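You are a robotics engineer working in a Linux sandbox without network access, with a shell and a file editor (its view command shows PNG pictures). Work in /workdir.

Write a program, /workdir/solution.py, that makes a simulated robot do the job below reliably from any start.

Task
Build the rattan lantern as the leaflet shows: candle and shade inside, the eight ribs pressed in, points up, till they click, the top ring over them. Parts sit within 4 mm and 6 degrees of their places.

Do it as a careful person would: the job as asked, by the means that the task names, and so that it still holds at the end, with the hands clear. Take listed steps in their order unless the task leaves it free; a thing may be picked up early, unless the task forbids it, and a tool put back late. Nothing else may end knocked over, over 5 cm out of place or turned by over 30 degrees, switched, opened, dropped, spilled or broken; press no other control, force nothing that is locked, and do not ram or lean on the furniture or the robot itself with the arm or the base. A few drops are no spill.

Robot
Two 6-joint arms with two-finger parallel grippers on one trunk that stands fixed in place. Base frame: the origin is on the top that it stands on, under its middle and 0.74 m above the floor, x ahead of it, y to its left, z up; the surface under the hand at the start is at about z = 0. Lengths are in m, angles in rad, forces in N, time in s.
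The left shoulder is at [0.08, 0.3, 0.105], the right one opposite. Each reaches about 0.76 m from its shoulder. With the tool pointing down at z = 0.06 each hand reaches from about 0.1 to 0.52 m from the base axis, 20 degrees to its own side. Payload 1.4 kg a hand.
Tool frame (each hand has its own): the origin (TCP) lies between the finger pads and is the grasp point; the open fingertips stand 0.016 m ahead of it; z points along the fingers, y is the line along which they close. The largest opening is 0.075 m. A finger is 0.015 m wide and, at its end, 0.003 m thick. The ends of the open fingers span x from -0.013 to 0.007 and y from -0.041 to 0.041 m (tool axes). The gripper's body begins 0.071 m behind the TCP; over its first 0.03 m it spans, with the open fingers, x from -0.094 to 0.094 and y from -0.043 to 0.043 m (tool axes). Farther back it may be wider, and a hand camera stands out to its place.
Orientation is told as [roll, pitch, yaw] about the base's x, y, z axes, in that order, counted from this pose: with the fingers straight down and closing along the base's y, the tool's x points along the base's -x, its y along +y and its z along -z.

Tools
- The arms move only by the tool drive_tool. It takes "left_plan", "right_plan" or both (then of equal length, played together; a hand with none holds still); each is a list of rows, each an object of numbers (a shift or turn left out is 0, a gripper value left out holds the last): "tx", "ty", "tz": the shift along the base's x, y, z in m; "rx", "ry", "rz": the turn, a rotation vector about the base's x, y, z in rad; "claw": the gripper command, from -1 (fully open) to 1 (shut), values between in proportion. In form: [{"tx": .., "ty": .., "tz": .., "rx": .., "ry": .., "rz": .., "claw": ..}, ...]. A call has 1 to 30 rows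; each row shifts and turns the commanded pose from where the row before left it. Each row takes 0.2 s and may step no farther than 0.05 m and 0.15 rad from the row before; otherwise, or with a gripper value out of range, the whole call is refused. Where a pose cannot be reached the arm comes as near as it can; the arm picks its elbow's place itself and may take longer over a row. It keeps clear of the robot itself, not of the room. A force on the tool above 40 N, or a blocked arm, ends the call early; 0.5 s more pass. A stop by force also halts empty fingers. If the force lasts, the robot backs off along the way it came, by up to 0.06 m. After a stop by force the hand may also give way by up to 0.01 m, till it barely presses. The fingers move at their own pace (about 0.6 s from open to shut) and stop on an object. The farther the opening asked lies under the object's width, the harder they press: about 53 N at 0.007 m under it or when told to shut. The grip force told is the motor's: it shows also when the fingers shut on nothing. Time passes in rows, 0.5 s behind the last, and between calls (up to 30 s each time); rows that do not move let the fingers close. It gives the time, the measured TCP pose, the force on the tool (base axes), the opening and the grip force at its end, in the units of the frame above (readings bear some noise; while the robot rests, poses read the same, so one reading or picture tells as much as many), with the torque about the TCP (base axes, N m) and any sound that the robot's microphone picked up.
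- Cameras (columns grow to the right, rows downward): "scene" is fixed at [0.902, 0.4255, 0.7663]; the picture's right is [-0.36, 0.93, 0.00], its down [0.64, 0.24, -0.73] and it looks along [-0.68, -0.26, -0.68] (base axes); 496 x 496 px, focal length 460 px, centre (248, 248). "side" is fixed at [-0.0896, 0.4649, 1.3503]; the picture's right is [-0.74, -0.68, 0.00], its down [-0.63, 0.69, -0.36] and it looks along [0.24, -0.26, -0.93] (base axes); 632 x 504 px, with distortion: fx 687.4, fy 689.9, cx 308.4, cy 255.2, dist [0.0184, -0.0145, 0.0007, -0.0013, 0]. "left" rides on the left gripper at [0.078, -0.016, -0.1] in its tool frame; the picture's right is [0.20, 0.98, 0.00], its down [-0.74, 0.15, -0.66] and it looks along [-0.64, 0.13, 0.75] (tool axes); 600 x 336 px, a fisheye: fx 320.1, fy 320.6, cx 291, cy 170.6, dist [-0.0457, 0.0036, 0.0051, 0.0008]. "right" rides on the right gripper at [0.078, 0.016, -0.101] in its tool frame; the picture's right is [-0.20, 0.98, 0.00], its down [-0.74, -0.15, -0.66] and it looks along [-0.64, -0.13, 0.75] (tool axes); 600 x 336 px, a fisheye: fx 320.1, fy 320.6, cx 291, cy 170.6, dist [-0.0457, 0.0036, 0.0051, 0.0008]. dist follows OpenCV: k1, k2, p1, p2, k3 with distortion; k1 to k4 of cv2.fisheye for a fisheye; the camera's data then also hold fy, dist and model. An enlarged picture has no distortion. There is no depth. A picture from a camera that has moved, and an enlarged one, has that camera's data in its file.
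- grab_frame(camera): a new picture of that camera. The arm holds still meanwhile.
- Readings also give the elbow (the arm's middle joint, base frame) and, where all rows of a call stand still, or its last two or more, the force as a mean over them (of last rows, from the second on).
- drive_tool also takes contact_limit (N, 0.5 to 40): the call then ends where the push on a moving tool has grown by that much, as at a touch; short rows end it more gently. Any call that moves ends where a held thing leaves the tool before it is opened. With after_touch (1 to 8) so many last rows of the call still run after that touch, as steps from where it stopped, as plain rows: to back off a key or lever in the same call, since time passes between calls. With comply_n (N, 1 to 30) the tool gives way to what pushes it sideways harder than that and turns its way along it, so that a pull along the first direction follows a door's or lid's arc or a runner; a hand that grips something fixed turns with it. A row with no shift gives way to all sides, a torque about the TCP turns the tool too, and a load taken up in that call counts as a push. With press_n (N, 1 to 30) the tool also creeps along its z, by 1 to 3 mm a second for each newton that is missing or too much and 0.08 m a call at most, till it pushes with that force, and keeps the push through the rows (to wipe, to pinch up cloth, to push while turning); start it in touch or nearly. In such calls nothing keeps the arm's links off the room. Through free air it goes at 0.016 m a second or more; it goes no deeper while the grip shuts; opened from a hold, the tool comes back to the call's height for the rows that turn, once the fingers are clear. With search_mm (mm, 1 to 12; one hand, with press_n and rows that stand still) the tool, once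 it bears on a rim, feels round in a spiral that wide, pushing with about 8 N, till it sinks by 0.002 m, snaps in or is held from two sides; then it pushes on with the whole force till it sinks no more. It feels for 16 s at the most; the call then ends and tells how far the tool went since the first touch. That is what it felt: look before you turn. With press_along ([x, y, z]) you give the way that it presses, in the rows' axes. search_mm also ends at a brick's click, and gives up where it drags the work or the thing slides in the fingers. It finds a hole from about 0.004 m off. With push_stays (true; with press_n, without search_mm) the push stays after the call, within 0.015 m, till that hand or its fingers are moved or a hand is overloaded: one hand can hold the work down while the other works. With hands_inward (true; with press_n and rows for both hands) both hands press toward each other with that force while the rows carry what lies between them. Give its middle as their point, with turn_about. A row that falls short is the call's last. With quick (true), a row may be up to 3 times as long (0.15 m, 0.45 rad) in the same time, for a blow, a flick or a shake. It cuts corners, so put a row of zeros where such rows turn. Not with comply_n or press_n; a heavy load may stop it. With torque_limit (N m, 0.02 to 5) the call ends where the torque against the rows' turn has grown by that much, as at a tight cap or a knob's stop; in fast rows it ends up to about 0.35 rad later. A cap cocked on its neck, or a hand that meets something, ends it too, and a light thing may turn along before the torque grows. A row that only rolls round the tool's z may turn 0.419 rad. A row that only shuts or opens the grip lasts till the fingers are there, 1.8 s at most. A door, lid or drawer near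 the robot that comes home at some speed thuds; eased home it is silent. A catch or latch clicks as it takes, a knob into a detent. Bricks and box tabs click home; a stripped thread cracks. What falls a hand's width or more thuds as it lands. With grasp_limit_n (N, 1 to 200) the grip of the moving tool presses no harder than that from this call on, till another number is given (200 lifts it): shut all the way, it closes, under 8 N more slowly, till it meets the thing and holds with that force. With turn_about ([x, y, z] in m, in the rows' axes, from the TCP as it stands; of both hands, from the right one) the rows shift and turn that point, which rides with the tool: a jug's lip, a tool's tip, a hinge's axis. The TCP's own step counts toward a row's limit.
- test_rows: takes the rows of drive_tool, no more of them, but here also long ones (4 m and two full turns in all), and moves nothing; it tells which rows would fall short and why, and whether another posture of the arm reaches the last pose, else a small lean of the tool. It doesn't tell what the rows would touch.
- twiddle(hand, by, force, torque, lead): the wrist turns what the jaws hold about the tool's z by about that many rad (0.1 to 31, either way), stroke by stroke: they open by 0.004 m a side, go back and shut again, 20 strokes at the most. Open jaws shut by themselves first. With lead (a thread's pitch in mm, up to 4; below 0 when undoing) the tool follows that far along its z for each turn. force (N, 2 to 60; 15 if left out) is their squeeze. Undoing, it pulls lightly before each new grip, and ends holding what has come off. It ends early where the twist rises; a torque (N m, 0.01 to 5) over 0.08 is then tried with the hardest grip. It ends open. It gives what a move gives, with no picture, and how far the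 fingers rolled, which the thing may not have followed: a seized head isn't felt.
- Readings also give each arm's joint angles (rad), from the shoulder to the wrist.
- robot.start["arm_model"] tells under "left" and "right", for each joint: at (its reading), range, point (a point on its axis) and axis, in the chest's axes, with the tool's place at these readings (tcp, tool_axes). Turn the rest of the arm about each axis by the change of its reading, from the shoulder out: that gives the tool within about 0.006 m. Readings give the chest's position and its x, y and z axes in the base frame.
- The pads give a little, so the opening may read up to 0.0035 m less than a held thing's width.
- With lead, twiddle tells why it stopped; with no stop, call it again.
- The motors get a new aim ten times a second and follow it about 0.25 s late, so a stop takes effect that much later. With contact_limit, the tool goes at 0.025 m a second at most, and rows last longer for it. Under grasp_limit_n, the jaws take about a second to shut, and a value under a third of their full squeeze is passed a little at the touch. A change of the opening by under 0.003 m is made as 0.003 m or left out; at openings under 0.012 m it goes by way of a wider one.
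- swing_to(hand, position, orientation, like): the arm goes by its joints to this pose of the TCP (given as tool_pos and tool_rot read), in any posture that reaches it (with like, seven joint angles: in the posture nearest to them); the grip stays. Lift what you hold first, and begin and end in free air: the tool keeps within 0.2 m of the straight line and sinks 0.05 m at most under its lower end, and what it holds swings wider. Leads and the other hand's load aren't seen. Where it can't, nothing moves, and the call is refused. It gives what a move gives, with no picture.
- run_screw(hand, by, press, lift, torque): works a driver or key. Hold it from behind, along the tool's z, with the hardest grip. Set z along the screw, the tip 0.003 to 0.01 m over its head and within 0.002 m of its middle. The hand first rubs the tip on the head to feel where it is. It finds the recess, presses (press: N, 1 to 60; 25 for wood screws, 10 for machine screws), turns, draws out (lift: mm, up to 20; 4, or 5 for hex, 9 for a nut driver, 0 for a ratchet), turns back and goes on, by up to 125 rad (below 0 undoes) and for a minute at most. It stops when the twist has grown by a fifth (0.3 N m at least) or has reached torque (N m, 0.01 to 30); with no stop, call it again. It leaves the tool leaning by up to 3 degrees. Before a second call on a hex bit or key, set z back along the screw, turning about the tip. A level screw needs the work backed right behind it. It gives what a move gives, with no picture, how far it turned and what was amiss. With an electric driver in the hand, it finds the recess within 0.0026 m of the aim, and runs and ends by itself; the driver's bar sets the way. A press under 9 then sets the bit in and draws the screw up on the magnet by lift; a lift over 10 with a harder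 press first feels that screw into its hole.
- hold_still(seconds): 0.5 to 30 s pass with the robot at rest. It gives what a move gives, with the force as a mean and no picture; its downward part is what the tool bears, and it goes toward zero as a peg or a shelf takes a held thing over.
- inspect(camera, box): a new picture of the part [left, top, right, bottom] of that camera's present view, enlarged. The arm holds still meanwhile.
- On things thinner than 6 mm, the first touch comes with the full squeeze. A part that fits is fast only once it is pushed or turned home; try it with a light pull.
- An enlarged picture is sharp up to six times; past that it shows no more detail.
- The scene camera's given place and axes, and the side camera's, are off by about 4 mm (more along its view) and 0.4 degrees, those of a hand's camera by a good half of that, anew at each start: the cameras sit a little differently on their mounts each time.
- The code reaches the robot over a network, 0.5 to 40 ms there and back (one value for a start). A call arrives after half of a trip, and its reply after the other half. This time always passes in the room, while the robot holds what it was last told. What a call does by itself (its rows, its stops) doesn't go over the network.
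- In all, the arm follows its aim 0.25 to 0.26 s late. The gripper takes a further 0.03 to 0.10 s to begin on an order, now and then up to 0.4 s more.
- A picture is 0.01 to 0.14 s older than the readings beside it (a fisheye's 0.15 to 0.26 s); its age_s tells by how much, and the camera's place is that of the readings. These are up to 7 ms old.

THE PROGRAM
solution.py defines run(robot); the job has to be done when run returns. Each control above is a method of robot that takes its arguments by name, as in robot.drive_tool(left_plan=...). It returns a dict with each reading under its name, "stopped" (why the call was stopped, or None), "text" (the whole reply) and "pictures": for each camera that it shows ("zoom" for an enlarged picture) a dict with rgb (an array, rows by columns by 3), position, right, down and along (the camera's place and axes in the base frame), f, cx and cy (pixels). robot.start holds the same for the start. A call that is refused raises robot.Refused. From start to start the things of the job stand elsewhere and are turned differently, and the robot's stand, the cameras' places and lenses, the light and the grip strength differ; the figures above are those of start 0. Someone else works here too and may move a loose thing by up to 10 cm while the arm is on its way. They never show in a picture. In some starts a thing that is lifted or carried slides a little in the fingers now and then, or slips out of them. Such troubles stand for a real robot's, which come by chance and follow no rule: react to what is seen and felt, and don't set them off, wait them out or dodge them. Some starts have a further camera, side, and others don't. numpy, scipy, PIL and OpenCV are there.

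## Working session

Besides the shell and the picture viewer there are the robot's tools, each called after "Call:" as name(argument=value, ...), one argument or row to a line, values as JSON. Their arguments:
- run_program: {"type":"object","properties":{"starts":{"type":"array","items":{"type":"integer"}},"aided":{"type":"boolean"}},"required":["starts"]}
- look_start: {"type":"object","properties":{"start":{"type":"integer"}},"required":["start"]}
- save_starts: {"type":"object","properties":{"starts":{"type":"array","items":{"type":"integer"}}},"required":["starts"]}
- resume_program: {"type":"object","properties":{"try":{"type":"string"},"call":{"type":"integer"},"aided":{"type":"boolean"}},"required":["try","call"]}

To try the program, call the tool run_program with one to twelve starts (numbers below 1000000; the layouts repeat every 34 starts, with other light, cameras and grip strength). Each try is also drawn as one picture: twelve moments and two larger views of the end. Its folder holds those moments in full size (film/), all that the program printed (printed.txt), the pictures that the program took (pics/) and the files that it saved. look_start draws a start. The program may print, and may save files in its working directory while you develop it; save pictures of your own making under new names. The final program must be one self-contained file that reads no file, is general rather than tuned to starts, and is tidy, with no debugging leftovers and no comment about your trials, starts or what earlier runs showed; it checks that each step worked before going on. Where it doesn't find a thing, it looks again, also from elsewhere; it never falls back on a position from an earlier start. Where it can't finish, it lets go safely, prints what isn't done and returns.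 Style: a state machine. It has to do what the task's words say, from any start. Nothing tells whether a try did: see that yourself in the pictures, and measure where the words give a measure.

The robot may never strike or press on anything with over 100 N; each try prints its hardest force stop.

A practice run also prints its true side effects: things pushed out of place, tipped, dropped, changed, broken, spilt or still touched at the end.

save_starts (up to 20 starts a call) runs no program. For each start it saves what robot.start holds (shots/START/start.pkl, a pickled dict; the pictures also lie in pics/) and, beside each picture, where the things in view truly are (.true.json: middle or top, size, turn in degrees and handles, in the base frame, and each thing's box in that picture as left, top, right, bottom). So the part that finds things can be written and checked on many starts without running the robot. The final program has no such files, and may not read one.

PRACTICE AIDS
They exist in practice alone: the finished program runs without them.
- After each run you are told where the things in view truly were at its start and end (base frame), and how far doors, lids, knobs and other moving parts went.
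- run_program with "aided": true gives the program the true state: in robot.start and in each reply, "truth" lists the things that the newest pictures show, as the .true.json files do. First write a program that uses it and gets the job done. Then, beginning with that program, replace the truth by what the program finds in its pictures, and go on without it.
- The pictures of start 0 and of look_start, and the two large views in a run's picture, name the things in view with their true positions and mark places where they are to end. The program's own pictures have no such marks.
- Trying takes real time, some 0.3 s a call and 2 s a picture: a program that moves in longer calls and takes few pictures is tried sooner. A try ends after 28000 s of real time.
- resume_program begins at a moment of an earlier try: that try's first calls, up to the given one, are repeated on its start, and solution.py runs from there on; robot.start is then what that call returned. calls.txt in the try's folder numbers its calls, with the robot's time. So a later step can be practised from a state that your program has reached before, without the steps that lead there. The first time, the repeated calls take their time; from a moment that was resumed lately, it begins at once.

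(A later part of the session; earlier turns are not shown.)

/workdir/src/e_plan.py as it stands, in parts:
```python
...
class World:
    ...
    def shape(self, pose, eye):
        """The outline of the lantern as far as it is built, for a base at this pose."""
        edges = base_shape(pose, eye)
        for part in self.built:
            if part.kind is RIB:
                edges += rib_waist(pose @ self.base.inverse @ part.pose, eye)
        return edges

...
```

```bash
cd /workdir && cat src/b_wkit.py src/b_xfind.py src/c_arm.py; cat dev/hook.py dev/brief.py dev/opt.py
```

```text
# ---------------------------------------------------------------- the kit
# A part's pose is the middle of its underside, with z along its axis.

BOARD = 0.009
BASE_RADIUS, BASE_HEIGHT, BASE_HOLE, HOLE_DEPTH = 0.074, 0.0215, 0.00625, 0.013
COLLAR_INNER, COLLAR_OUTER, COLLAR_HEIGHT = 0.0239, 0.0384, 0.0057
HOLES = 0.057 * heading(np.arange(8) * np.pi / 4)
CANDLE_RADIUS, CANDLE_HEIGHT, FLAME_TOP = 0.023, 0.058, 0.075
SHADE_RIM, SHADE_WIRE, SHADE_HEIGHT = 0.043, 0.0025, 0.105
RIB_RADIUS, RIB_LENGTH, RIB_SHOULDER, RIB_POINT = 0.00585, 0.149, 0.14, 0.0027
RIB_BAND = (0.0295, 0.0437)
RING_RADIUS, RING_BORE, RING_HEIGHT, RING_HOLE = 0.074, 0.036, 0.016, 0.0067


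def base_shape(pose, eye):
    top, rim = BASE_HEIGHT, BASE_HEIGHT + COLLAR_HEIGHT
    return [*(circle(pose @ Pose(hole), BASE_HOLE, top, 16, LIGHT, 1, 0.0002) for hole in HOLES),
            arc(pose, COLLAR_OUTER, rim, 48, eye, False, RED, -1),
            arc(pose, COLLAR_INNER, rim, 32, eye, True, RED, 1),
            arc(pose, BASE_RADIUS - 0.0002, top - 0.0007, 64, eye, False, WARM, -1),
            arc(pose, BASE_RADIUS, 0.0006, 48, eye, True, WARM, -1, 0.0005)]


def candle_shape(pose, eye):
    """Faces that are turned up are bright; the others may be darker than the board."""
    bevel, lying, above = 0.0015, pose.tilt > 1, pose.local(eye)[2] - CANDLE_HEIGHT
    rim = CANDLE_RADIUS - bevel, CANDLE_HEIGHT - bevel
    edges = [padded(end(pose, *rim, 36, eye, 1, WHITE, 0 if lying else -1), bevel, eye),
             end(pose, CANDLE_RADIUS - 0.0003, 0, 24, eye, -1, WHITE, 0),
             *flanks(pose, CANDLE_RADIUS, (0.004, CANDLE_HEIGHT - 0.006), 10, eye, WHITE, 0)]
    if above > 0:
        edges.append(collar(pose, CANDLE_RADIUS - 0.0005, CANDLE_HEIGHT - 0.0005, 36, eye, True, -1,
                            LIGHT, 0 if lying else -1, 0.0007))
    if above > -CANDLE_HEIGHT:
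        edges += flanks(pose, (0.0034, 0.001), (FLAME_TOP - 0.009, FLAME_TOP - 0.002), 5, eye, WHITE, 1)
    return edges


def shade_shape(pose, eye):
    way = 1 if pose.local(eye)[2] > SHADE_HEIGHT / 2 else -1
    near, far = (SHADE_WIRE, SHADE_HEIGHT - SHADE_WIRE)[::-way]
    outer = circle(pose, SHADE_RIM, near, 40, LIGHT, -1)
    inner = Edge(outer.points, outer.along, -outer.outward, LIGHT, -1)
    rims = outer, inner, end(pose, SHADE_RIM, far, 40, eye, -way, LIGHT, -1, 0.0008)
    weave = SHADE_RIM + SHADE_WIRE - 0.0003, (0.01, SHADE_HEIGHT - 0.01)
    return [*(padded(rim, SHADE_WIRE, eye) for rim in rims), *flanks(pose, *weave, 14, eye, WARM, -1, 0.0006)]


def rib_waist(pose, eye):
    low, high = RIB_BAND
    return [collar(pose, RIB_RADIUS, low, 16, eye, True, 1, BROWN, -1, 0.0005),
            collar(pose, RIB_RADIUS + 0.0003, high, 16, eye, True, 1, BROWN, 1, 0.0005),
            *flanks(pose, RIB_RADIUS, (HOLE_DEPTH + 0.002, low - 0.002), 6, eye, BROWN, -1)]


def rib_shape(pose, eye):
    look = eye, BROWN, -1
    return [*rib_waist(pose, eye),
            end(pose, RIB_RADIUS, 0, 16, eye, -1, BROWN, -1, 0.0005),
            end(pose, RIB_POINT, RIB_LENGTH, 12, eye, 1, BROWN, -1),
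            *flanks(pose, RIB_RADIUS, (0.001, HOLE_DEPTH), 5, *look),
            *flanks(pose, RIB_RADIUS, (RIB_BAND[1] + 0.003, 0.09), 9, *look),
            *flanks(pose, RIB_RADIUS, (0.094, RIB_SHOULDER - 0.002), 9, *look),
            *flanks(pose, (RIB_RADIUS, RIB_POINT), (RIB_SHOULDER, RIB_LENGTH), 4, *look)]


def ring_shape(pose, eye):
    if pose.local(eye)[2] < RING_HEIGHT / 2:
        pose = RING.flipped(pose)
    low, high = 0.0012, RING_HEIGHT - 0.0012
    return [*(circle(pose @ Pose(hole), RING_HOLE, RING_HEIGHT, 12, LIGHT, 1, 0.0002) for hole in HOLES),
            arc(pose, RING_RADIUS, high, 64, eye, False, WARM, -1),
            arc(pose, RING_RADIUS, low, 48, eye, True, WARM, -1),
            arc(pose, RING_BORE, high, 40, eye, True, WARM, 1),
            arc(pose, RING_BORE, low, 40, eye, False, WARM, 1)]


class Kind:
    """What a sort of part looks like.

    tint bounds its colour against the board's: log red over green, green over blue, and green.
    Between the heights in band it has another colour.
    """

    def __init__(self, name, shape, radius, height, tint, bore=None, band=(0, 0), spin=0.0, lit=9.0):
        self.lit = lit
        self.name, self.shape, self.tint = name, shape, np.array(tint, np.float32).T
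        self.radius, self.height, self.bore, self.band, self.spin = radius, height, bore, band, spin

    def solid(self, pose, margin=0.0):
        bore = self.bore and self.bore - margin
        return Drum(pose, self.radius + margin, -margin, self.height + margin, bore)

    def bulk(self, pose):
        """What it fills as seen from most sides: a deep tube looks solid."""
        return Drum(pose, self.radius, 0, self.height, self.bore if self.height < self.radius else None)

    def middle(self, pose):
        return pose.at(self.height / 2 * UP)

    def flipped(self, pose):
        return pose @ Pose(self.height * UP, about(AHEAD, np.pi))

    def rims(self, pose, heights=None):
        """Points round it at these heights, or at its ends."""
        angle, height = grid(np.arange(8) * np.pi / 4, heights or (0, self.height))
        return pose.at(self.radius * heading(angle) + height[:, None] * UP)

    def balls(self, pose):
        """It as balls (x, y, z, radius)."""
        radius = 0.01 if self.bore else self.radius
        heights = np.linspace(radius / 2, self.height - radius / 2, int(self.height / 2.5 / radius) + 2)
        around = np.arange(16) * np.pi / 8 if self.bore else [0]
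        angle, height = grid(around, heights)
        centres = (self.radius - radius / 2) * bool(self.bore) * heading(angle) + height[:, None] * UP
        return np.c_[pose.at(centres), np.full(len(centres), radius)]


WOOD = [(0.02, 0.24), (0.07, 0.6), (-0.5, 9)]
BASE = Kind("base", base_shape, BASE_RADIUS, BASE_HEIGHT, WOOD, spin=0.25)
CANDLE = Kind("candle", candle_shape, CANDLE_RADIUS, CANDLE_HEIGHT,
              [(-0.16, 0.05), (-0.3, -0.03), (-0.2, 9)], lit=0.016)
SHADE = Kind("shade", shade_shape, SHADE_RIM + SHADE_WIRE, SHADE_HEIGHT,
             [(-0.06, 0.16), (0.07, 0.6), (-9, 9)], bore=SHADE_RIM - SHADE_WIRE)
RIB = Kind("rib", rib_shape, RIB_RADIUS, RIB_LENGTH, [(0.22, 9), (0.14, 9), (-9, 0.2)], band=RIB_BAND)
RING = Kind("ring", ring_shape, RING_RADIUS, RING_HEIGHT, WOOD, bore=RING_BORE, spin=0.25)


# ---------------------------------------------------------------- finding parts

STANDING, FALLEN = (0, 0.08), (np.pi / 2, 0.3)


def board_tint(views, board):
    """The colour of these points of the board, as the views of one camera show it."""
    tints = []
    for view in views:
        uv = view.project(board)
        tints.append(sample(view.tint, uv)[view.lens.inside(uv) & (sample(view.clear, uv) > 0.5)])
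    tints = np.vstack(tints)
    return np.median(tints if len(tints) > 20 else views[0].tint.reshape(-1, 3), axis=0)


def base_places(view):
    """Where on the board the view shows a dark red collar on a light disc, the likeliest first."""
    step = 0.002
    x, y = np.mgrid[0.05:0.65:step, -0.7:0.7:step]
    uv = view.project(np.dstack([x, y, 0 * x + BOARD + BASE_HEIGHT + COLLAR_HEIGHT / 2]))
    reach = int(BASE_RADIUS / step) - 4
    r = step * norm(np.mgrid[-reach:reach + 1, -reach:reach + 1], axis=0)
    disc = np.float32(r < reach * step)
    collar = disc * ((r > COLLAR_INNER) & (r < COLLAR_OUTER))
    pattern = collar / collar.sum() - (disc - collar) / (disc - collar).sum()
    score = np.full(x.shape, np.inf)
    for channel, sign in (RED, 1), (LIGHT, -1):
        image = sign * sample(view.log @ CHANNELS[channel], uv) * view.lens.inside(uv)
        contrast, mean, square = (cv2.filter2D(values, -1, kernel) for values, kernel in (
            (image, pattern), (image, disc / disc.sum()), (image ** 2, disc / disc.sum())))
        score = np.minimum(score, contrast / np.sqrt(np.abs(square - mean ** 2) + 0.01))
    peaks = (score == cv2.dilate(score, np.ones((31, 31)))) & (score > 0.6)
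    return np.c_[x[peaks], y[peaks], 0 * x[peaks] + BOARD][np.argsort(-score[peaks])]


def spaced(places, merits, spacing):
    """The best entry of each box of this size, the best first."""
    order = np.argsort(-merits)
    first = np.unique(np.floor(places[order] / spacing) @ [1, 1e3, 1e6], return_index=True)[1]
    return order[np.sort(first)]


class Volume:
    """The space over the table in cells, each telling how much like a kind the views show it."""

    CELL, CORNER, SIZE = 0.004, np.array([-0.02, -0.736, 0.0]), np.array([176, 368, 48])

    def __init__(self, views, kind, board):
        total, count = np.zeros((2, *self.SIZE[::-1]), np.float32)
        y, x = np.mgrid[2:self.SIZE[1]:4, 2:self.SIZE[0]:4]
        usual = {name: board_tint([view for view in views if view.name == name], board)
                 for name in {view.name for view in views}}
        for view in views:
            tint = view.tint - usual[view.name]
            inside = np.minimum(tint - kind.tint[0], kind.tint[1] - tint) / [0.06, 0.06, 0.3]
            likeness = np.clip(inside + 0.5, 0, 1).prod(-1)
            image = np.float32(np.dstack([likeness * view.clear, view.clear]))
            image /= 1 + (view.blur_at(board.mean(0)) / 0.006) ** 4
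            for level in range(self.SIZE[2]):
                coarse = self.CORNER + self.CELL * np.dstack([x, y, 0 * x + level + 0.5])
                uv = cv2.resize(np.float32(view.project(coarse)), None, fx=4, fy=4)
                seen = cv2.remap(image, uv, None, cv2.INTER_LINEAR)
                total[level] += seen[..., 0]
                count[level] += seen[..., 1]
        self.kind, self.cells = kind, np.pad((total / (count + 0.5)).T ** 2, 1)
        self.random = np.random.default_rng(len(views))
        self.reach = np.array([kind.radius, kind.radius, kind.height / 2]) + 0.012
        points = self.random.uniform(-self.reach, self.reach, (8000, 3))
        heights = points[:, 2] + kind.height / 2
        depth = kind.bulk(Pose(-kind.height / 2 * UP)).distance(points)
        banded = (heights > kind.band[0]) & (heights < kind.band[1])
        self.body = points[(depth < -0.0015) & ~banded][:90]
        self.halo = np.vstack([points[(depth > 0.005) & (depth < 0.012)][:80],
                               points[(depth < -0.0015) & banded][:6],
                               np.outer([-1, -0.96, 0.96, 1], self.reach * UP)])

    def at(self, points):
        index = np.clip(((points - self.CORNER) / self.CELL + 1).astype(int), 0, self.SIZE + 1)
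        return self.cells[index[..., 0], index[..., 1], index[..., 2]]

    def merit(self, centred, tilt):
        """How well a body fills likely cells, stands out, and rests as such things do."""
        body, halo = centred.at(self.body), centred.at(self.halo)
        low, top = body[..., 2].min(-1), body[..., 2].max(-1, keepdims=True)
        filled, around = (np.average(self.at(points), -1, np.maximum(
            1 - np.abs(points[..., 2] - top) / self.kind.lit, 0.03)) for points in (body, halo))
        return (filled - around - 10 * np.abs(low - np.clip(low, 0, 0.045))
                - 2 * np.maximum(low - BOARD - 0.004, 0) - 0.02 * np.abs(centred.tilt - tilt[0]) / tilt[1])

    def candidates(self, taken, tilt):
        """Merits and poses outside the taken solids, the best first; tilt is a mean and a scatter."""
        random, count = self.random, 30000
        cells = np.argwhere(self.cells > 0.1)
        places = self.CORNER + self.CELL * (cells - 0.5)
        weights = np.float64(self.cells[tuple(cells.T)]) ** 2
        for solid in taken:
            weights *= solid.distance(places) > 0.004
        if weights.sum() == 0:
            return []
        axes = about(heading(random.uniform(0, 2 * np.pi, count)), random.normal(*tilt, count))
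        poses = Pose(random.choice(places, count, p=weights / weights.sum()), axes)
        poses = poses @ Pose(-random.choice(self.body, count))
        freedom = np.r_[[1] * 3, [1 / self.reach.max()] * 3]
        for kept, step, rounds in (1500, 0.005, 12), (300, 0.003, 25), (80, 0.002, 30):
            merits = self.merit(poses, tilt)
            best = spaced(poses.p, merits, 4 * step)[:kept]
            p, R, merits = poses.p[best], poses.R[best], merits[best]
            for _ in range(rounds):
                jitter = random.normal(0, step, (len(p), 6)) * freedom
                jitter[:, :3] += random.normal(0, 2 * step, (len(p), 1)) * R[..., 2]
                tried = Pose(p, R).nudged(jitter * random.random((len(p), 1)))
                scores = self.merit(tried, tilt)
                better = scores > merits
                p[better], R[better], merits[better] = tried.p[better], tried.R[better], scores[better]
            poses = Pose(p, R)
        found, taken = [], list(taken)
        for k in np.argsort(-merits)[:np.count_nonzero(merits > 0.04)]:
            body, axis = poses[k].at(self.body), poses[k].z * np.sign(poses[k].z[2])
            if all(np.mean(solid.distance(body) < 0.004) < 0.4 for solid in taken):
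                pose = Pose(poses[k].p - self.kind.height / 2 * axis, swing(UP, axis))
                found.append((merits[k], pose))
                taken.append(self.kind.bulk(pose))
        return found


# ---------------------------------------------------------------- arm model

class Linkage:
    """An arm's plain geometry, for many poses at once: a turntable, three hinges in a plane,
    a wrist that swings out of that plane, and a roll."""

    STRAIGHT = np.array([0, 0, 0, 0, np.pi / 2, 0])

    def __init__(self, chain):
        tool, P, A = chain.walk(self.STRAIGHT)
        self.limits = chain.limits
        self.signs = np.sign(A[range(6), [2, 1, 1, 1, 0, 2]])
        self.foot = P[0] * [1, 1, 0]
        wrist = np.array([P[5, 0], P[5, 1], P[4, 2]])
        self.tool = Pose(tool.p - wrist)
        links = np.diff([self.foot, P[1], P[2], P[3], wrist], axis=0)
        self.links = links[:, 2] + 1j * links[:, 0]

    def forward(self, q):
        """The hand's pose, and the places of shoulder, elbow, forearm's end and wrist."""
        a = (q - self.STRAIGHT) * self.signs
        pitch = np.cumsum(a[..., :4] * [0, 1, 1, 1], -1)
        plane = np.cumsum(self.links * np.exp(1j * pitch), -1)[..., None]
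        joints = self.foot + plane.real * UP + plane.imag * heading(a[..., :1])
        R = (about(UP, a[..., 0]) @ about(LEFT, pitch[..., 3]) @ about(AHEAD, a[..., 4])
             @ about(UP, a[..., 5]))
        return Pose(joints[..., 3, :], R) @ self.tool, joints

    def inverse(self, hand):
        """The angles for a hand's pose, and the room that is left to the joints' ends."""
        wrist = (hand @ self.tool.inverse).p - self.foot
        azimuth = bearing(wrist)
        R = about(-UP, azimuth) @ hand.R
        pitch = np.arctan2(R[..., 0, 2], R[..., 2, 2])
        post, upper, fore, last = self.links
        span = wrist[..., 2] + 1j * norm(wrist[..., :2], axis=-1) - post - last * np.exp(1j * pitch)
        cosine = (abs(span) ** 2 - abs(upper) ** 2 - abs(fore) ** 2) / (2 * abs(upper * fore))
        bend = np.arccos(np.clip(cosine, -1, 1))
        elbow = bend - np.angle(fore / upper)
        shoulder = np.angle(span / (upper + fore * np.exp(1j * elbow)))
        a = [azimuth, shoulder, elbow, wrap(pitch - shoulder - elbow),
             -np.arcsin(np.clip(R[..., 1, 2], -1, 1)), np.arctan2(R[..., 1, 0], R[..., 1, 1])]
        q = self.STRAIGHT + np.stack(a, -1) * self.signs
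        room = np.minimum(q - self.limits[:, 0], self.limits[:, 1] - q).min(-1)
        return q, np.minimum(room, bend - 0.35)


class Chain:
    """One arm's kinematics: as the motors read it, and as the pictures show it to be.

    The errors are, per joint, a small shift and turn of its axis, a zero offset, a gain
    and a sag under gravity, and last the shift and turn of the camera on its mount.
    """

    MASSES = (1.3, 1.0, 0.4, 0.9)
    STIFFNESS = np.array([340, 340, 480, 14, 14, 14])
    SPREAD = np.r_[[0.012, 0.012, 0.008], [0.007] * 3, ([0.0015] * 3 + [0.005] * 3) * 5,
                   [0.02, 0.02, 0.02, 0.04, 0.04, 0.04], [0.008] * 6,
                   [0.0, 0.002, 0.002, 0.005, 0.005, 0.005], [0.002] * 3, [0.005] * 3]
    PLAY = np.array([0.0004] * 3 + [0.0015] * 3)

    def __init__(self, start, side):
        model, chest = start["arm_model"][side], np.array(start["chest position"])
        self.used = [i for i, (low, high) in enumerate(model["range"]) if high > low]
        self.rest = np.array(model["at"])[self.used]
        self.limits = np.array(model["range"])[self.used]
        self.points = np.array(model["point"])[self.used] + chest
        self.axes = unit(np.array(model["axis"])[self.used])
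        self.tool = Pose(model["tcp"] + chest, squared_up(np.transpose(model["tool_axes"])))
        self.given_mount = self.tool.inverse @ camera_pose(start["pictures"][side])
        self.errors = np.zeros(len(self.SPREAD))
        self.doubt = np.diag(self.SPREAD ** 2)
        self.sightings = []

    def walk(self, q, shifts=None):
        """Tool pose, joint points and joint axes at these angles."""
        R, t = np.eye(3), np.zeros(3)
        points, axes = np.empty((6, 3)), np.empty((6, 3))
        for i in range(6):
            point = self.points[i]
            if shifts is not None:
                bent = R @ turn(shifts[i, 3:])
                t, R = t + R @ (point + shifts[i, :3]) - bent @ point, bent
            points[i], axes[i] = R @ point + t, R @ self.axes[i]
            R = R @ turn(self.axes[i] * (q[i] - self.rest[i]))
            t = points[i] - R @ point
        return Pose(t, R) @ self.tool, points, axes

    def read(self, q):
        return self.walk(q)[0]

    def yielding(self, q):
        """How far the joints give way for each newton with which the hand pushes down."""
        hand, P, A = self.walk(q)
        return np.cross(A, hand.p - P)[:, 2] / self.STIFFNESS

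    def gravity(self, q):
        tool, P, A = self.walk(q)
        middles = np.array([(P[1] + P[2]) / 2, (P[2] + P[3]) / 2, P[4], tool.p - 0.12 * tool.z])
        weights = 9.81 * np.array(self.MASSES) * (np.arange(6)[:, None] <= [1, 2, 3, 5])
        lever = ((middles[None] - P[:, None]) * weights[..., None]).sum(1)
        return A[:, 1] * lever[:, 0] - A[:, 0] * lever[:, 1]

    def bent(self, q):
        e = self.errors
        return self.walk(q + e[36:42] + e[42:48] * (q - self.rest) + e[48:54] * self.gravity(q),
                         e[:36].reshape(6, 6))

    def hand(self, q):
        return self.bent(q)[0]

    @property
    def mount(self):
        return self.given_mount.nudged(self.errors[54:])

    def camera(self, q):
        """The camera's pose, and how its shift and turn depend on the errors."""
        hand, P, A = self.bent(q)
        eye = hand @ self.mount
        J = np.zeros((6, len(self.errors)))
        for i in range(6):
            link = self.link_axes(q, i)
            J[:3, 6 * i:6 * i + 3] = J[3:, 6 * i + 3:6 * i + 6] = link
            J[:3, 6 * i + 3:6 * i + 6] = -skew(eye.p - P[i]) @ link
        J[:, 36:42] = np.vstack([np.cross(A, eye.p - P).T, A.T])
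        J[:, 42:48] = J[:, 36:42] * (q - self.rest)
        J[:, 48:54] = J[:, 36:42] * self.gravity(q)
        J[:3, 54:57] = J[3:, 57:60] = hand.R
        return eye, J

    def link_axes(self, q, joint):
        R = np.eye(3)
        for i in range(joint):
            R = R @ turn(self.axes[i] * (q[i] - self.rest[i]))
        return R

    def camera_doubt(self, q):
        eye, J = self.camera(q)
        return eye, J @ self.doubt @ J.T + np.diag(self.PLAY ** 2)

    def learn(self, q, eye, firmness):
        """Take in that at angles q the camera was seen at this pose, with this information."""
        play = np.diag(self.PLAY ** 2)
        self.sightings.append((q, eye, firmness @ np.linalg.inv(np.eye(6) + play @ firmness)))
        s = self.SPREAD
        for _ in range(2):
            H, b = np.eye(len(s)), np.zeros(len(s))
            for angles, seen, weight in self.sightings:
                expected, J = self.camera(angles)
                H += (J * s).T @ weight @ (J * s)
                b += (J * s).T @ weight @ (expected.gap(seen) + J @ self.errors)
            inverse = np.linalg.inv(H)
            self.errors = s * (inverse @ b)
        self.doubt = inverse * np.outer(s, s)

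    def solve(self, goal, q, true=True, margin=0.0):
        """Angles near q that bring the hand to the goal, or None."""
        scale = np.array([1, 1, 1, 0.25, 0.25, 0.25])
        low, high = self.limits[:, 0] + margin, self.limits[:, 1] - margin
        for _ in range(25):
            hand, P, A = self.bent(q) if true else self.walk(q)
            miss = hand.gap(goal) * scale
            if np.abs(miss).max() < 1e-5:
                return q
            J = np.vstack([np.cross(A, hand.p - P).T, A.T]) * scale[:, None]
            step = np.linalg.solve(J.T @ J + 2e-5 * np.eye(6), J.T @ miss)
            moved = np.clip(q + step * min(1, 0.6 / np.abs(step).max()), low, high)
            if np.abs(moved - q).max() < 1e-5:
                break
            q = moved
        return None



# ================= dev hooks
import pickle,sys,types,time,os,traceback
_T0=time.time(); _LOG=open('log.txt','w'); _N=[0]; _TAG=['']; _OPT=dict(STOP=None,NOSIDE=False,RESUME=None,VIEWS=False)
exec(open('/workdir/dev/opt.py').read())
def L(*a): print(f'[{time.time()-_T0:4.0f} c{_N[0]}]',*a,file=_LOG,flush=True)
def mm(x): return np.round(np.asarray(x)*1e3,1).tolist()
class Counting:
    def __init__(s,robot): s.r=robot; s.start=robot.start; s.Refused=robot.Refused
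    def __getattr__(s,k):
        f=getattr(s.r,k)
        def g(**kw):
            _N[0]+=1; r=f(**kw)
            if k=='drive_tool':
                sd='left' if 'left_plan' in kw else 'right'; s.last=r
                if r.get('heard') or r['stopped'] or 'out of reach' in r['text']: L('   !!',sd,r.get('heard'),r['stopped'],r[sd+'_force'],r['text'][:300] if r['stopped'] or 'out of reach' in r['text'] else '')
            return r
        return g
def _mod():
    m=sys.modules.setdefault('<run_path>',types.ModuleType('<run_path>')); m.__dict__.update({k:v for k,v in globals().items() if isinstance(v,(type,types.FunctionType))})
class _P(pickle.Pickler):
    def persistent_id(s,o): return o.name if isinstance(o,Kind) else None
class _U(pickle.Unpickler):
    def persistent_load(s,n): return globals()[n.upper()]
def _keep(job,name):
    _mod(); r=job.rig.robot; job.rig.robot=None
    _P(open(f'st_{_N[0]}_{name}.pkl','wb')).dump((job,_N[0],name)); job.rig.robot=r
_K=[0]
def _draw(fit,k):
    v=fit.views[k]; im=v.rgb.copy()
    for t in fit.traces():
        if t.index==k:
            for u in t.uv: cv2.circle(im,tuple(int(a) for a in np.round(u*8)),10,(0,255,255),-1,cv2.LINE_AA,3)
    cv2.putText(im,f'{v.name} {fit.seen[k]:.0f}/{fit.expected[k]}',(3,im.shape[0]-8),0,.7,(255,255,0),2)
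    return im
_fi=Fit.__init__
def _fit(s,views,shape,pose,doubt,*a,**k):
    _fi(s,views,shape,pose,doubt,*a,**k); _K[0]+=1; nm=shape.__name__.replace('_shape','')
    if not doubt.any(): d=carried=views[0].pose.gap(s.poses()[1]); txt=f'eye {mm(norm(d[:3]))} {mm(norm(d[3:]))}'
    else: txt=f'at {mm(s.pose.p)} d {mm(s.pose.p-pose.p)} tilt {np.round(np.degrees(s.pose.z[:2]),1).tolist()} sd {mm(np.sqrt(s.doubt.diagonal()[:4]))}'
    L(f'   f{_K[0]} {nm} {s.support:.2f}',' '.join(f'{v.name[:2]}{int(a)}/{int(b)}' for v,a,b in zip(views,s.seen,s.expected) if b or len(views)<5),txt)
    if len(views)<=5:
        for k in range(len(views)): cv2.imwrite(f'f{_K[0]:03d}_{nm}_{k}.jpg',_draw(s,k)[...,::-1],[1,80])
Fit.__init__=_fit
def _wrap(cls,name,before=None,after=None):
    f=getattr(cls,name)
    def g(s,*a,**k):
        if before: before(s,*a,**k)
        r=f(s,*a,**k)
        if after: after(s,r,*a,**k)
        return r
    g.__name__=name; setattr(cls,name,g)
class _Stop(BaseException): pass
def _state(name):
    def b(s):
        L('STATE',name,s.plan.part.kind.name+' '+s.plan.arm.side+f' w{mm(s.plan.arm.width)}' if s.plan and name!='choose' else '')
        if name in('choose','survey','carry','align','insert'): _keep(s,name)
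        if _OPT['STOP'] and _OPT['STOP'](s,name): raise _Stop()
    return b
for _n in 'begin calibrate survey choose approach grasp carry align insert press release check lay_down recover finish give_up'.split(): _wrap(Job,_n,_state(_n))
_wrap(Job,'choose',None,lambda s,r: s.plan and r==s.approach and L(f'  plan c{s.plan.cost:.1f} {s.plan.arm.side} part {mm(s.plan.part.pose.p)} lean {180-np.degrees(s.plan.grip.tilt):.0f} lift {s.plan.lift} goal {mm(s.plan.goal.p-s.world.base.p)} seat {s.plan.seat is not None} q',np.degrees(s.plan.arm.linkage.inverse(s.plan.goal@s.plan.grip)[0]).round().tolist()))
def _rel(job,v): return mm(v@about(UP,bearing(job.plan.goal.p-job.plan.arm.foot)))
_wrap(Job,'miss',None,lambda s,r,stop,sure: L('  miss rtz',_rel(s,s.plan.part.pose.p-s.plan.goal.p-stop),'turn',round(np.degrees(r[1]),1)))
_JOB=[None]
def _mv(s,r,*goals,**k):
    j=_JOB[0]; ex=f' part rtz {_rel(j,(s.hand@j.held).p-j.plan.goal.p)}' if j.held is not None and k.get('touching') else ''
    L(f'   mv {s.side[0]} err',mm(s.hand.p-goals[-1].p),'lag',mm(s.lag),'F',r[s.side+'_force'],ex)
_wrap(Arm,'move',None,_mv)
_wrap(Arm,'travel',None,lambda s,r,goal,*a,**k: L(f'   tr {s.side[0]} {r} to',mm(goal.p),'err',mm(s.hand.p-goal.p)))
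_wrap(Volume,'candidates',None,lambda s,r,*a,**k: L('   cand',s.kind.name,[(round(float(m),2),np.round(p.p*1e3).astype(int).tolist(),round(np.degrees(p.tilt))) for m,p in r[:11 if s.kind is RIB else 4]]))
def _sv(s,views):
    if _OPT['VIEWS']:
        import copy; _mod(); vs=[copy.copy(v) for v in views]
        for v in vs: v.log=None; v.slope_maps={}; v.__dict__.pop('clear',None)
        _P(open(f'views_{_N[0]}.pkl','wb')).dump((vs,s.world))
        if _OPT['VIEWS']=='stop': raise _Stop()
_wrap(Sight,'confirm',_sv)
_print=print
def print(*a,**k):
    _print(*a,**k)
    if 'file' not in k: L('PRINT',*a)
def run(robot):
    robot=Counting(robot)
    if _OPT['NOSIDE']: robot.start['pictures'].pop('side',None)
    if _OPT['RESUME']:
        _mod(); job,_N[0],name=_U(open(_OPT['RESUME'],'rb')).load(); job.rig.robot=robot
    else: job,name=Job(robot),'begin'
    _JOB[0]=job
    try: job.run(getattr(job,name))
    except _Stop: print('stopped')
    except Exception: print(traceback.format_exc()[-900:])
    print(f'{time.time()-_T0:.0f} s, {_N[0]} calls')
import sys,re
for d in sys.argv[1:]:
    print('==',d); cur=''
    for l in open(d+'/log.txt'):
        m=re.match(r'\[ *(\d+) c(\d+)\] +(.*)',l)
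        if not m: continue
        t,c,x=m.groups()
        if x.startswith('plan'):
            print(cur); g=re.match(r'plan (c\S+) (\w)\w+ part (\[.*?\]) lean (\d+) lift (\S+) goal \[(.*?), (.*?),.*seat (\w)',x).groups()
            import math; cur=f'c{c} {g[0]} {g[1]} ln{g[3]} h{math.degrees(math.atan2(float(g[6]),float(g[5]))):.0f}{"" if g[7]=="T" else " ASIDE"}'
        elif x.startswith('STATE approach'): cur+=' '+x.split()[2]
        elif x.startswith('miss'): cur+=' m'+','.join(x.split('[')[1].split(']')[0].split(', ')[:2])
        elif x.startswith('STATE insert'): cur+=' INS'
        elif x.startswith('STATE survey'): cur+=' SURVEY'
        elif x.startswith('!!'): cur+=' <'+x[3:].split('[')[0].replace(' None','').split(' ',1)[1][:40].strip()+' '+x.split(']')[0].split(',')[-1].strip()+'>'
        elif x.startswith('PRINT'): cur+=f' **c{c} '+x[6:70]+'**'
    print(cur)
_OPT.update(VIEWS=True)
```

```bash
cd /workdir && python3 dev/brief.py runs/018* && tail -60 runs/018_start9/log.txt | cut -c1-200 && ls runs/
```

```text
== runs/018_start26
 SURVEY
c71 c1.2 l ln15 h0 candle m-0.9,-0.1 m-0.9,-0.3 m-0.0,0.4 INS
c100 c0.5 l ln40 h0 shade m-0.6,-0.3 m-2.2,-0.4 m0.1,-0.4 INS
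c129 c1.2 r ln52 h45 rib m-0.9,-1.5 m-2.8,-1.3 m0.4,-0.6 INS <snap 14.6>
c162 c1.1 r ln52 h90 rib m-0.7,0.5 m-3.1,0.3 m1.0,-0.2 INS m0.2,2.2 m-0.5,-1.9 m0.5,-0.6 <snap 15.7>
c215 c1.2 l ln52 h0 rib m-1.5,-0.5 m-3.4,-0.5 m-1.0,-0.5 m0.8,-0.1 INS <snap 12.5>
c258 c1.6 r ln52 h135 rib m-2.4,1.8 m-1.5,-0.0 m-1.3,0.8 m0.3,0.3 m1.3,0.1 INS <snap 15.4>
c295 c1.1 l ln52 h-45 rib m-2.5,0.1 m-2.5,-0.7 m-0.5,-1.0 m-0.8,-0.3 INS <snap 14.0>
c330 c2.1 l ln45 h-180 rib m-2.3,-2.2 m-2.9,-2.2 m-0.5,-0.6 m-0.1,0.8 INS m0.6,1.7 m-0.4,-1.3 m-0.9,-1.3 <snap 14.7>
c378 c1.5 l ln52 h-90 rib m-2.6,-0.9 m-3.9,-0.5 m-1.0,-1.3 m-0.8,-1.2 m-0.8,-0.5 INS m1.5,-1.6 m-0.3,2.4 m0.6,1.2 <snap 18.7>
c431 c2.4 l ln66 h-135 rib m-1.5,-0.8 m-2.5,-1.6 m-1.3,-0.8 m-0.3,-0.3 m0.7,-0.6 INS <snap 16.3>
c465 c0.9 l ln30 h0 ring m-3.2,-0.3 m-3.7,0.2 m-0.8,-0.8 INS **c497 The lantern is built.** **c497 538 s, 497 calls**
== runs/018_start9
 SURVEY
c63 c0.8 r ln45 h0 candle m-3.6,1.1 m-3.9,1.5 m-1.2,0.0 m0.4,0.3 INS m1.1,-0.8
c104 c0.5 l ln40 h0 shade m-0.8,-0.5 m-3.2,0.1 m-1.4,0.4 INS
c130 c1.1 r ln59 h45 rib m-1.8,-1.9 m-1.8,0.3 m-0.4,1.1 m-0.8,0.4 m-0.1,0.4 INS m0.5,-1.5 m0.0,0.9 m0.5,-1.4 m-0.4,-0.3 m0.9,0.3 m0.3,-0.4 m-2.1,0.1 m1.4,0.8 m0.5,-0.4 m-1.3,-0.4 m-0.6,1.6 m0.2,-0.8 m-0.4,0.9 m1.3,0.8 <snap 17.7>
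c218 c1.2 r ln59 h90 rib **c225 approach: the rib's place is unsure** SURVEY
c242 c1.3 r ln59 h90 rib m-2.6,-0.3 m-2.2,0.0 m0.4,0.7 INS <snap 15.9>
c269 c1.2 l ln52 h0 rib m-0.7,0.6 m-0.2,2.1 m-1.1,0.7 m-0.6,-1.7 INS <snap 15.8>
c305 c1.6 l ln45 h135 rib m-4.0,0.5 m-2.1,-1.0 m-0.4,-0.5 INS <snap 14.9>
c334 c1.1 l ln52 h-45 rib **c337 approach: the rib is not where it was seen** SURVEY
c353 c1.3 l ln52 h-45 rib m-4.9,-2.1 m-3.2,-1.1 m0.3,0.5 INS <snap 13.8>
c383 c2.0 l ln45 h-180 rib m-1.8,-1.4 m-0.9,-1.2 m-1.0,0.4 m0.2,-0.8 INS <snap 18.0>
c419 c1.7 l ln66 h-90 rib m-3.8,-1.0 m-3.0,-0.9 m-0.2,-1.8 INS m-0.2,-0.9 m0.8,1.3 <snap 17.8>
c459 c1.7 r ln45 h-135 rib m-1.1,-2.4 m-0.8,-1.3 m-1.6,-1.2 m0.4,1.1 m-0.2,0.9 INS <snap 13.7>
c498 c0.9 l ln30 h-180 ring <stopped in row 5 (left hand): the held t -0.5> **c504 grasp: the left arm stopped: stopped in row 5 (left hand): the h** SURVEY
c518 c0.9 l ln30 h-180 ring m-1.0,0.3 m-1.7,1.1 INS <pop 6.7> <snap -0.1> **c544 The lantern is built.** **c544 566 s, 544 calls**
[ 522 c504] STATE recover ring left w0.0
[ 523 c506]    mv l err [2.3, -0.3, -0.1] lag [0.6, -0.3, -0.0, -0.8, 1.7, -5.8] F [-1.5, 0.1, -1.5] 
[ 523 c507]    mv r err [1.5, -0.1, 0.7] lag [5.0, 11.2, -5.6, -0.3, 2.6, -0.6] F [-1.1, -1.8, -1.7] 
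[ 524 c508]    tr l True to [250.5, 410.0, 280.0] err [0.4, 1.3, 0.6]
[ 526 c509]    tr r True to [250.5, -410.0, 280.0] err [-1.1, -4.4, 1.4]
[ 526 c509] STATE survey ring left w3.7
[ 527 c510]    tr l True to [393.2, 235.1, 321.3] err [-0.0, 2.0, 0.6]
[ 529 c512]    tr l True to [356.7, 514.8, 268.1] err [0.2, 0.9, -0.4]
[ 530 c514]    tr l True to [187.0, 443.0, 287.4] err [2.4, 0.8, -0.7]
[ 532 c516]    tr l True to [250.5, 410.0, 280.0] err [-0.2, 1.0, -0.3]
[ 535 c518]    cand ring [(0.32, [391, 336, 7], 0), (0.19, [270, 617, 3], 0), (0.17, [181, 624, -1], 0), (0.16, [14, 644, -1], 0)]
[ 535 c518]    f321 ring 0.57 le111/180 le110/183 le110/184 sc88/183 si8/20 at [393.2, 338.5, 8.1] d [1.9, 2.3, 1.1] tilt [0.6, -0.8] sd [0.9, 0.5, 0.9, 4.9]
[ 536 c518]    f322 ring 0.06 le7/140 sc6/145 si2/6 at [277.5, 619.3, 6.8] d [7.0, 1.9, 3.9] tilt [-4.1, -2.4] sd [2.0, 2.3, 1.8, 29.3]
[ 536 c518]    f323 ring 0.11 le2/60 sc13/178 si24/130 at [177.6, 626.5, 0.2] d [-3.2, 2.4, 1.4] tilt [-0.9, -0.4] sd [1.6, 1.7, 1.1, 23.7]
[ 537 c518]    f324 ring 0.09 sc23/185 si8/187 at [12.3, 646.2, 9.0] d [-2.0, 2.3, 10.1] tilt [2.6, -5.6] sd [2.2, 1.7, 1.5, 22.2]
[ 537 c518] STATE choose 
[ 537 c518]   plan c0.9 left part [393.2, 338.5, 8.1] lean 30 lift 0.12 goal [-0.0, -0.0, 126.5] seat True q [43.0, -9.0, 109.0, 51.0, 97.0, 12.0]
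[ 537 c518] STATE approach ring left w3.7
[ 539 c519]    tr l True to [371.7, 274.7, 91.8] err [1.2, 1.8, 0.2]
[ 540 c520]    f325 ring 0.84 le155/185 at [392.3, 338.3, 8.6] d [-1.0, -0.2, 0.5] tilt [0.0, -0.7] sd [0.4, 0.4, 0.4, 1.9]
[ 540 c520]    f326 ring 0.85 le158/185 at [392.3, 338.3, 8.6] d [-1.0, -0.1, 0.5] tilt [0.0, -0.7] sd [0.4, 0.4, 0.4, 2.0]
[ 540 c520] STATE grasp ring left w57.5
[ 540 c521]    mv l err [-1.4, 1.2, -0.6] lag [3.3, 3.2, -4.7, 1.4, 1.5, -1.0] F [-0.8, 0.2, 0.5] 
[ 541 c522]    mv l err [0.0, -0.2, -0.4] lag [3.3, 3.2, -4.7, 1.4, 1.5, -1.0] F [-1.4, 0.7, 0.6] 
[ 543 c524]    mv l err [0.0, -1.6, -1.9] lag [1.7, 1.7, -7.7, 4.2, 4.9, -1.9] F [-0.4, -0.4, -2.4] 
[ 543 c524] STATE carry ring left w37.7
[ 545 c525]    tr l True to [291.4, 96.4, 205.5] err [-0.4, 0.5, -0.8]
[ 548 c526]    tr r True to [472.1, 49.6, 356.9] err [1.3, -4.6, 4.0]
[ 548 c526] STATE align ring left w37.7
[ 548 c527]    f327 shape 0.74 sc161/218 eye 20.4 23.1
[ 549 c528]    f328 shape 0.74 ri147/199 eye 3.4 23.5
[ 550 c529]    f329 shape 0.69 le41/59 eye 2.6 11.1
[ 551 c530]    f330 shape 0.69 si69/101 eye 49.0 17.7
[ 551 c530]    f331 ring 0.69 sc119/165 ri95/162 le122/160 si12/20 at [318.6, 143.0, 185.0] d [0.5, -2.1, -0.3] tilt [-1.1, 0.3] sd [0.3, 0.2, 0.2, 1.6]
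[ 551 c530]   miss rtz [-1.0, 0.3, -1.2] turn 2.5
[ 553 c531]    mv l err [-0.7, 1.8, -1.2] lag [4.9, -1.4, -0.1, -5.5, 6.1, 3.4] F [0.2, 0.0, -1.0] 
[ 553 c532]    f332 shape 0.75 sc162/218 eye 22.5 23.5
[ 554 c533]    f333 shape 0.72 ri143/199 eye 3.6 23.3
[ 555 c534]    f334 shape 0.70 le46/67 eye 2.5 21.0
[ 556 c535]    f335 shape 0.67 si68/102 eye 44.4 16.1
[ 557 c535]    f336 ring 0.63 sc113/166 ri84/163 le113/162 si14/23 at [318.2, 145.3, 170.3] d [0.4, -0.9, 0.2] tilt [0.7, -0.3] sd [0.2, 0.2, 0.2, 1.4]
[ 557 c535]   miss rtz [-1.7, 1.1, -1.4] turn 0.8
[ 557 c535] STATE insert ring left w37.7
[ 559 c536]    !! left pop None [-2.2, -0.5, 6.7] 
[ 559 c536]    mv l err [0.0, 0.3, 2.4] lag [4.9, -1.4, -0.1, -5.5, 6.1, 3.4] F [-2.2, -0.5, 6.7]  part rtz [-0.1, 0.3, -0.7]
[ 559 c536] STATE release ring left w37.7
[ 559 c537]    !! left snap None [-0.6, -0.1, -0.1] 
[ 560 c538]    mv l err [1.1, -1.2, 1.7] lag [4.5, -4.6, 6.7, -6.6, 6.1, 4.1] F [-0.4, 0.6, -1.4] 
[ 560 c538] STATE check ring left w53.7
[ 560 c539]    f337 shape 0.80 sc174/218 eye 20.3 22.0
[ 561 c540]    f338 shape 0.69 ri137/199 eye 3.5 22.8
[ 562 c541]    f339 shape 0.00 le0/0 eye 0.0 0.0
[ 563 c542]    f340 shape 0.66 si67/101 eye 40.9 14.9
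[ 563 c542]    f341 ring 0.69 sc107/145 ri89/140 si17/26 at [319.0, 144.7, 135.4] d [0.3, 0.4, -0.1] tilt [0.1, -0.3] sd [0.3, 0.2, 0.2, 1.9]
[ 563 c542] STATE choose 
[ 563 c542] STATE finish ring left w53.7
[ 564 c543]    tr l True to [250.5, 410.0, 280.0] err [1.1, 0.4, 0.4]
[ 566 c544]    tr r True to [250.5, -410.0, 280.0] err [0.4, -1.6, 3.6]
[ 566 c544] PRINT The lantern is built.
[ 566 c544] PRINT 566 s, 544 calls
003_start17
005_start17
006_start17
007_start17
008_start17
009_start17
010_start17
011_start17
012_start17
013_start17
014_start17
015_start1
015_start29
016_start0
017_start1
017_start12
017_start15
017_start18
017_start19
017_start26
017_start28
017_start29
017_start3
017_start30
017_start8
017_start9
018_start26
018_start9
```

View /workdir/start0/pics/000_scene.png

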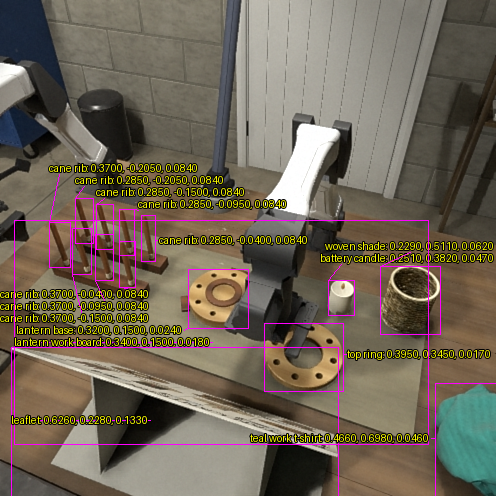

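```bash
cd /workdir && cat dev/lib.py | head -60; grep -n -A12 "c218\] STATE approach" runs/018_start9/log.txt | cut -c1-200; grep -n -B1 -A5 "c334\] STATE approach" runs/018_start9/log.txt | cut -c1-200; ls runs/018_start9 | grep -E "f14[5-9]|f15[0-2]|f21[678]"
```

```text
import glob,pickle,json,sys,time,os
for _f in sorted(glob.glob('/workdir/src/*.py')): exec(compile(open(_f).read(),_f,'exec'))
np.set_printoptions(precision=2,suppress=True,linewidth=200)
def draw(fit,k=0,size=400):
    v=fit.views[k]; im=v.rgb.copy()
    for t in fit.traces():
        if t.index==k:
            for u in t.uv: cv2.circle(im,tuple(int(a) for a in np.round(u*8)),10,(0,255,255),-1,cv2.LINE_AA,3)
    im=cv2.resize(im,(size,int(size*im.shape[0]/im.shape[1])),interpolation=cv2.INTER_AREA)
    cv2.putText(im,f'{v.name} {fit.seen[k]:.0f}/{fit.expected[k]}',(3,14),0,.5,(255,255,0),1)
    return im
def sheet(ims,n=4,name='/workdir/v/a.png'):
    h=max(i.shape[0] for i in ims); w=max(i.shape[1] for i in ims)
    ims=[np.pad(i,((0,h-i.shape[0]),(0,w-i.shape[1]),(0,0))) for i in ims]
    while len(ims)%n: ims.append(np.zeros_like(ims[0]))
    cv2.imwrite(name,np.vstack([np.hstack(ims[i:i+n]) for i in range(0,len(ims),n)])[...,::-1])
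def load_pic(png):
    j=json.load(open(png[:-4]+'.json')); j['rgb']=cv2.imread(png)[...,::-1].copy(); return j
def tune(items,dims,its=6,width=.0015,fix=()):
    """items: (view,pose,shape(dims)->fn,free 'eye'|'part',hidden) ; joint fit of dims"""
    names=list(dims); d=dict(dims); items=[list(i) for i in items]
    for it in range(its):
        n=len(names); H=np.eye(n)*1e4; b=np.zeros(n); back=[]; stats={}
        for I in items:
            views,pose,shape,free,hid=I; A=[];D=[];r=[];w=[]
            for v in views:
                es=shape(d)(pose,v.pose.p); ds=[shape({**d,k:d[k]+1e-6})(pose,v.pose.p) for k in names]
                for ei,e in enumerate(es):
                    keep=v.lens.inside(v.project(e.points),8)
                    if hid is not None: keep&=~hid(e.points,v.pose.p)
                    if keep.sum()<3 or any(len(x[ei].points)!=len(keep) for x in ds): continue
                    e=e.only(keep); t=Trace(0,v,e,v.pose,lever_of(e.points,pose.p))
                    o,c=t.offsets(width if it<3 else width/2)
                    A.append(np.einsum('ni,nij->nj',t.normal,t.J)/t.scale)
                    D.append(np.stack([((v.project(x[ei].points[keep])-t.uv)*t.normal).sum(1)/t.scale/1e-6 for x in ds],1))
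                    r.append(o); w.append((c>.1)/(1+(o/(width/3 if it<3 else .0003))**2)**2/.0002**2); stats.setdefault(ei,[]).append(o[c>.1])
            A,D,r,w=map(np.concatenate,(A,D,r,w)); Hi=np.linalg.inv((A.T*w)@A+np.eye(6)*1e2); C=(A.T*w)@D
            H+=(D.T*w)@D-C.T@Hi@C; b+=(D.T*w)@r-C.T@Hi@((A.T*w)@r); back.append((Hi,C,(A.T*w)@r))
        for k in fix: H[names.index(k),names.index(k)]+=1e16
        s=np.linalg.solve(H,b)
        for k,x in zip(names,s): d[k]+=x
        for I,(Hi,C,g) in zip(items,back): I[1]=I[1].nudged(Hi@(g-C@s))
    print({k:(round(float(d[k])*1e3,2),round(1e3*float(x),2)) for k,x in zip(names,np.sqrt(np.diag(np.linalg.inv(H))))})
    print('mad',{k:round(1e3*float(np.median(np.abs(np.concatenate(v)))),2) for k,v in stats.items()})
    return d,items
def truth_of(n):
    T={}; ribs={}
    for f in sorted(glob.glob(f'/workdir/shots/{n}/pics/*.true.json')):
        for t in json.load(open(f))['things']:
            if t['name']=='cane rib': ribs[tuple(t['centre'])]=t
            else: T[t['name'].split()[-1]]=t
    T['ribs']=list(ribs.values()); return T
def start_of(n): return pickle.load(open(f'/workdir/shots/{n}/start.pkl','rb'))
STARTS=sorted(int(x) for x in os.listdir('/workdir/shots'))
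import types
def unpickle(path):
    m=sys.modules.setdefault('<run_path>',types.ModuleType('<run_path>')); m.__dict__.update({k:v for k,v in globals().items() if isinstance(v,type)})
    class U(pickle.Unpickler):
        def persistent_load(s,n): return globals()[n.upper()]
    return U(open(path,'rb')).load()
304:[ 235 c218] STATE approach rib right w27.5
305-[ 237 c219]    tr r True to [302.2, -167.3, 178.8] err [-0.2, 1.6, -0.4]
306-[ 237 c220]    f147 rib 0.77 ri23/28 at [367.9, -161.8, 17.5] d [2.3, -3.3, 14.6] tilt [0.5, 1.0] sd [3.5, 0.5, 0.4, 3.6]
307-[ 237 c220]    f148 rib 0.68 ri20/27 at [364.1, -162.0, 17.5] d [-1.5, -3.5, 14.6] tilt [0.4, 1.0] sd [7.4, 0.6, 0.4, 4.4]
308-[ 238 c221]    mv r err [-0.3, 0.4, -1.0] lag [-0.6, 0.1, -2.1, 0.8, 0.8, -2.2] F [0.1, 0.0, 0.8] 
309-[ 238 c222]    f149 rib 0.68 ri21/32 at [368.7, -160.6, 29.3] d [0.9, 1.2, 11.8] tilt [0.0, 0.7] sd [4.3, 0.5, 0.4, 3.9]
310-[ 239 c222]    f150 rib 0.59 ri19/32 at [366.7, -160.6, 29.3] d [-1.2, 1.2, 11.8] tilt [0.4, 0.7] sd [6.8, 0.6, 0.4, 4.7]
311-[ 239 c223]    mv r err [0.2, 0.9, 0.1] lag [-3.0, -1.5, -1.8, 2.3, -1.5, -3.8] F [0.2, -0.9, -1.5] 
312-[ 240 c224]    f151 rib 0.51 ri18/35 at [368.7, -158.0, 38.7] d [-0.1, 2.6, 9.4] tilt [-0.3, 0.4] sd [4.1, 0.7, 0.4, 5.3]
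313-[ 240 c224]    f152 rib 0.58 ri19/33 at [368.8, -157.9, 38.8] d [0.0, 2.8, 9.5] tilt [-0.3, 0.3] sd [7.0, 0.7, 0.4, 5.5]
314-[ 240 c225]    mv r err [-0.3, -1.6, -0.0] lag [-0.3, 3.0, -4.5, 2.6, -0.3, 0.3] F [0.2, -0.3, -1.6] 
315-[ 240 c225] PRINT approach: the rib's place is unsure
316-[ 240 c225] STATE recover rib right w31.6
476-[ 355 c334]   plan c1.1 left part [283.1, -101.0, 4.3] lean 52 lift 0.12 goal [40.6, -40.1, 8.5] seat True q [30.0, -17.0, 126.0, 20.0, 83.0, -6.0]
477:[ 355 c334] STATE approach rib left w27.5
478-[ 357 c335]    tr r True to [319.8, -450.0, 280.0] err [1.7, -2.6, 0.6]
479-[ 357 c336]    tr l True to [251.1, -47.6, 186.4] err [-2.3, 3.5, 0.7]
480-[ 358 c337]    f217 rib 0.47 le14/17 at [286.0, -103.5, 9.3] d [2.8, -2.4, 5.0] tilt [-0.0, 0.5] sd [2.2, 3.1, 1.2, 14.3]
481-[ 358 c337]    f218 rib 0.53 le16/17 at [287.2, -105.4, 9.8] d [4.0, -4.4, 5.5] tilt [0.3, 0.2] sd [4.8, 6.9, 1.7, 33.6]
482-[ 358 c337] PRINT approach: the rib is not where it was seen
f145_shape_0.jpg
f146_rib_0.jpg
f146_rib_1.jpg
f147_rib_0.jpg
f148_rib_0.jpg
f149_rib_0.jpg
f150_rib_0.jpg
f151_rib_0.jpg
f152_rib_0.jpg
f216_rib_0.jpg
f216_rib_1.jpg
f217_rib_0.jpg
f218_rib_0.jpg
```

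```bash
cd /workdir && cat > dev/sh.py <<'E'
import sys,cv2,numpy as np,glob
# usage: sh.py dir size n pattern...
d,size,n=sys.argv[1],int(sys.argv[2]),int(sys.argv[3]); ims=[]
for p in sys.argv[4:]:
    for f in sorted(glob.glob(f'{d}/{p}*')):
        im=cv2.imread(f)
        if im is None: continue
        s=size/max(im.shape[:2]); im=cv2.resize(im,None,fx=s,fy=s,interpolation=cv2.INTER_AREA)
        cv2.putText(im,f.split('/')[-1][:-4],(3,14),0,.5,(0,255,255),1); ims.append(im)
h=max(i.shape[0] for i in ims); w=max(i.shape[1] for i in ims)
ims=[np.pad(i,((0,h-i.shape[0]),(0,w-i.shape[1]),(0,0))) for i in ims]
while len(ims)%n: ims.append(np.zeros_like(ims[0]))
cv2.imwrite('/workdir/v/a.png',np.vstack([np.hstack(ims[i:i+n]) for i in range(0,len(ims),n)]))
E
python3 dev/sh.py runs/018_start9 500 2 f147 f149 f151 f217
```

```text
(no output)
```

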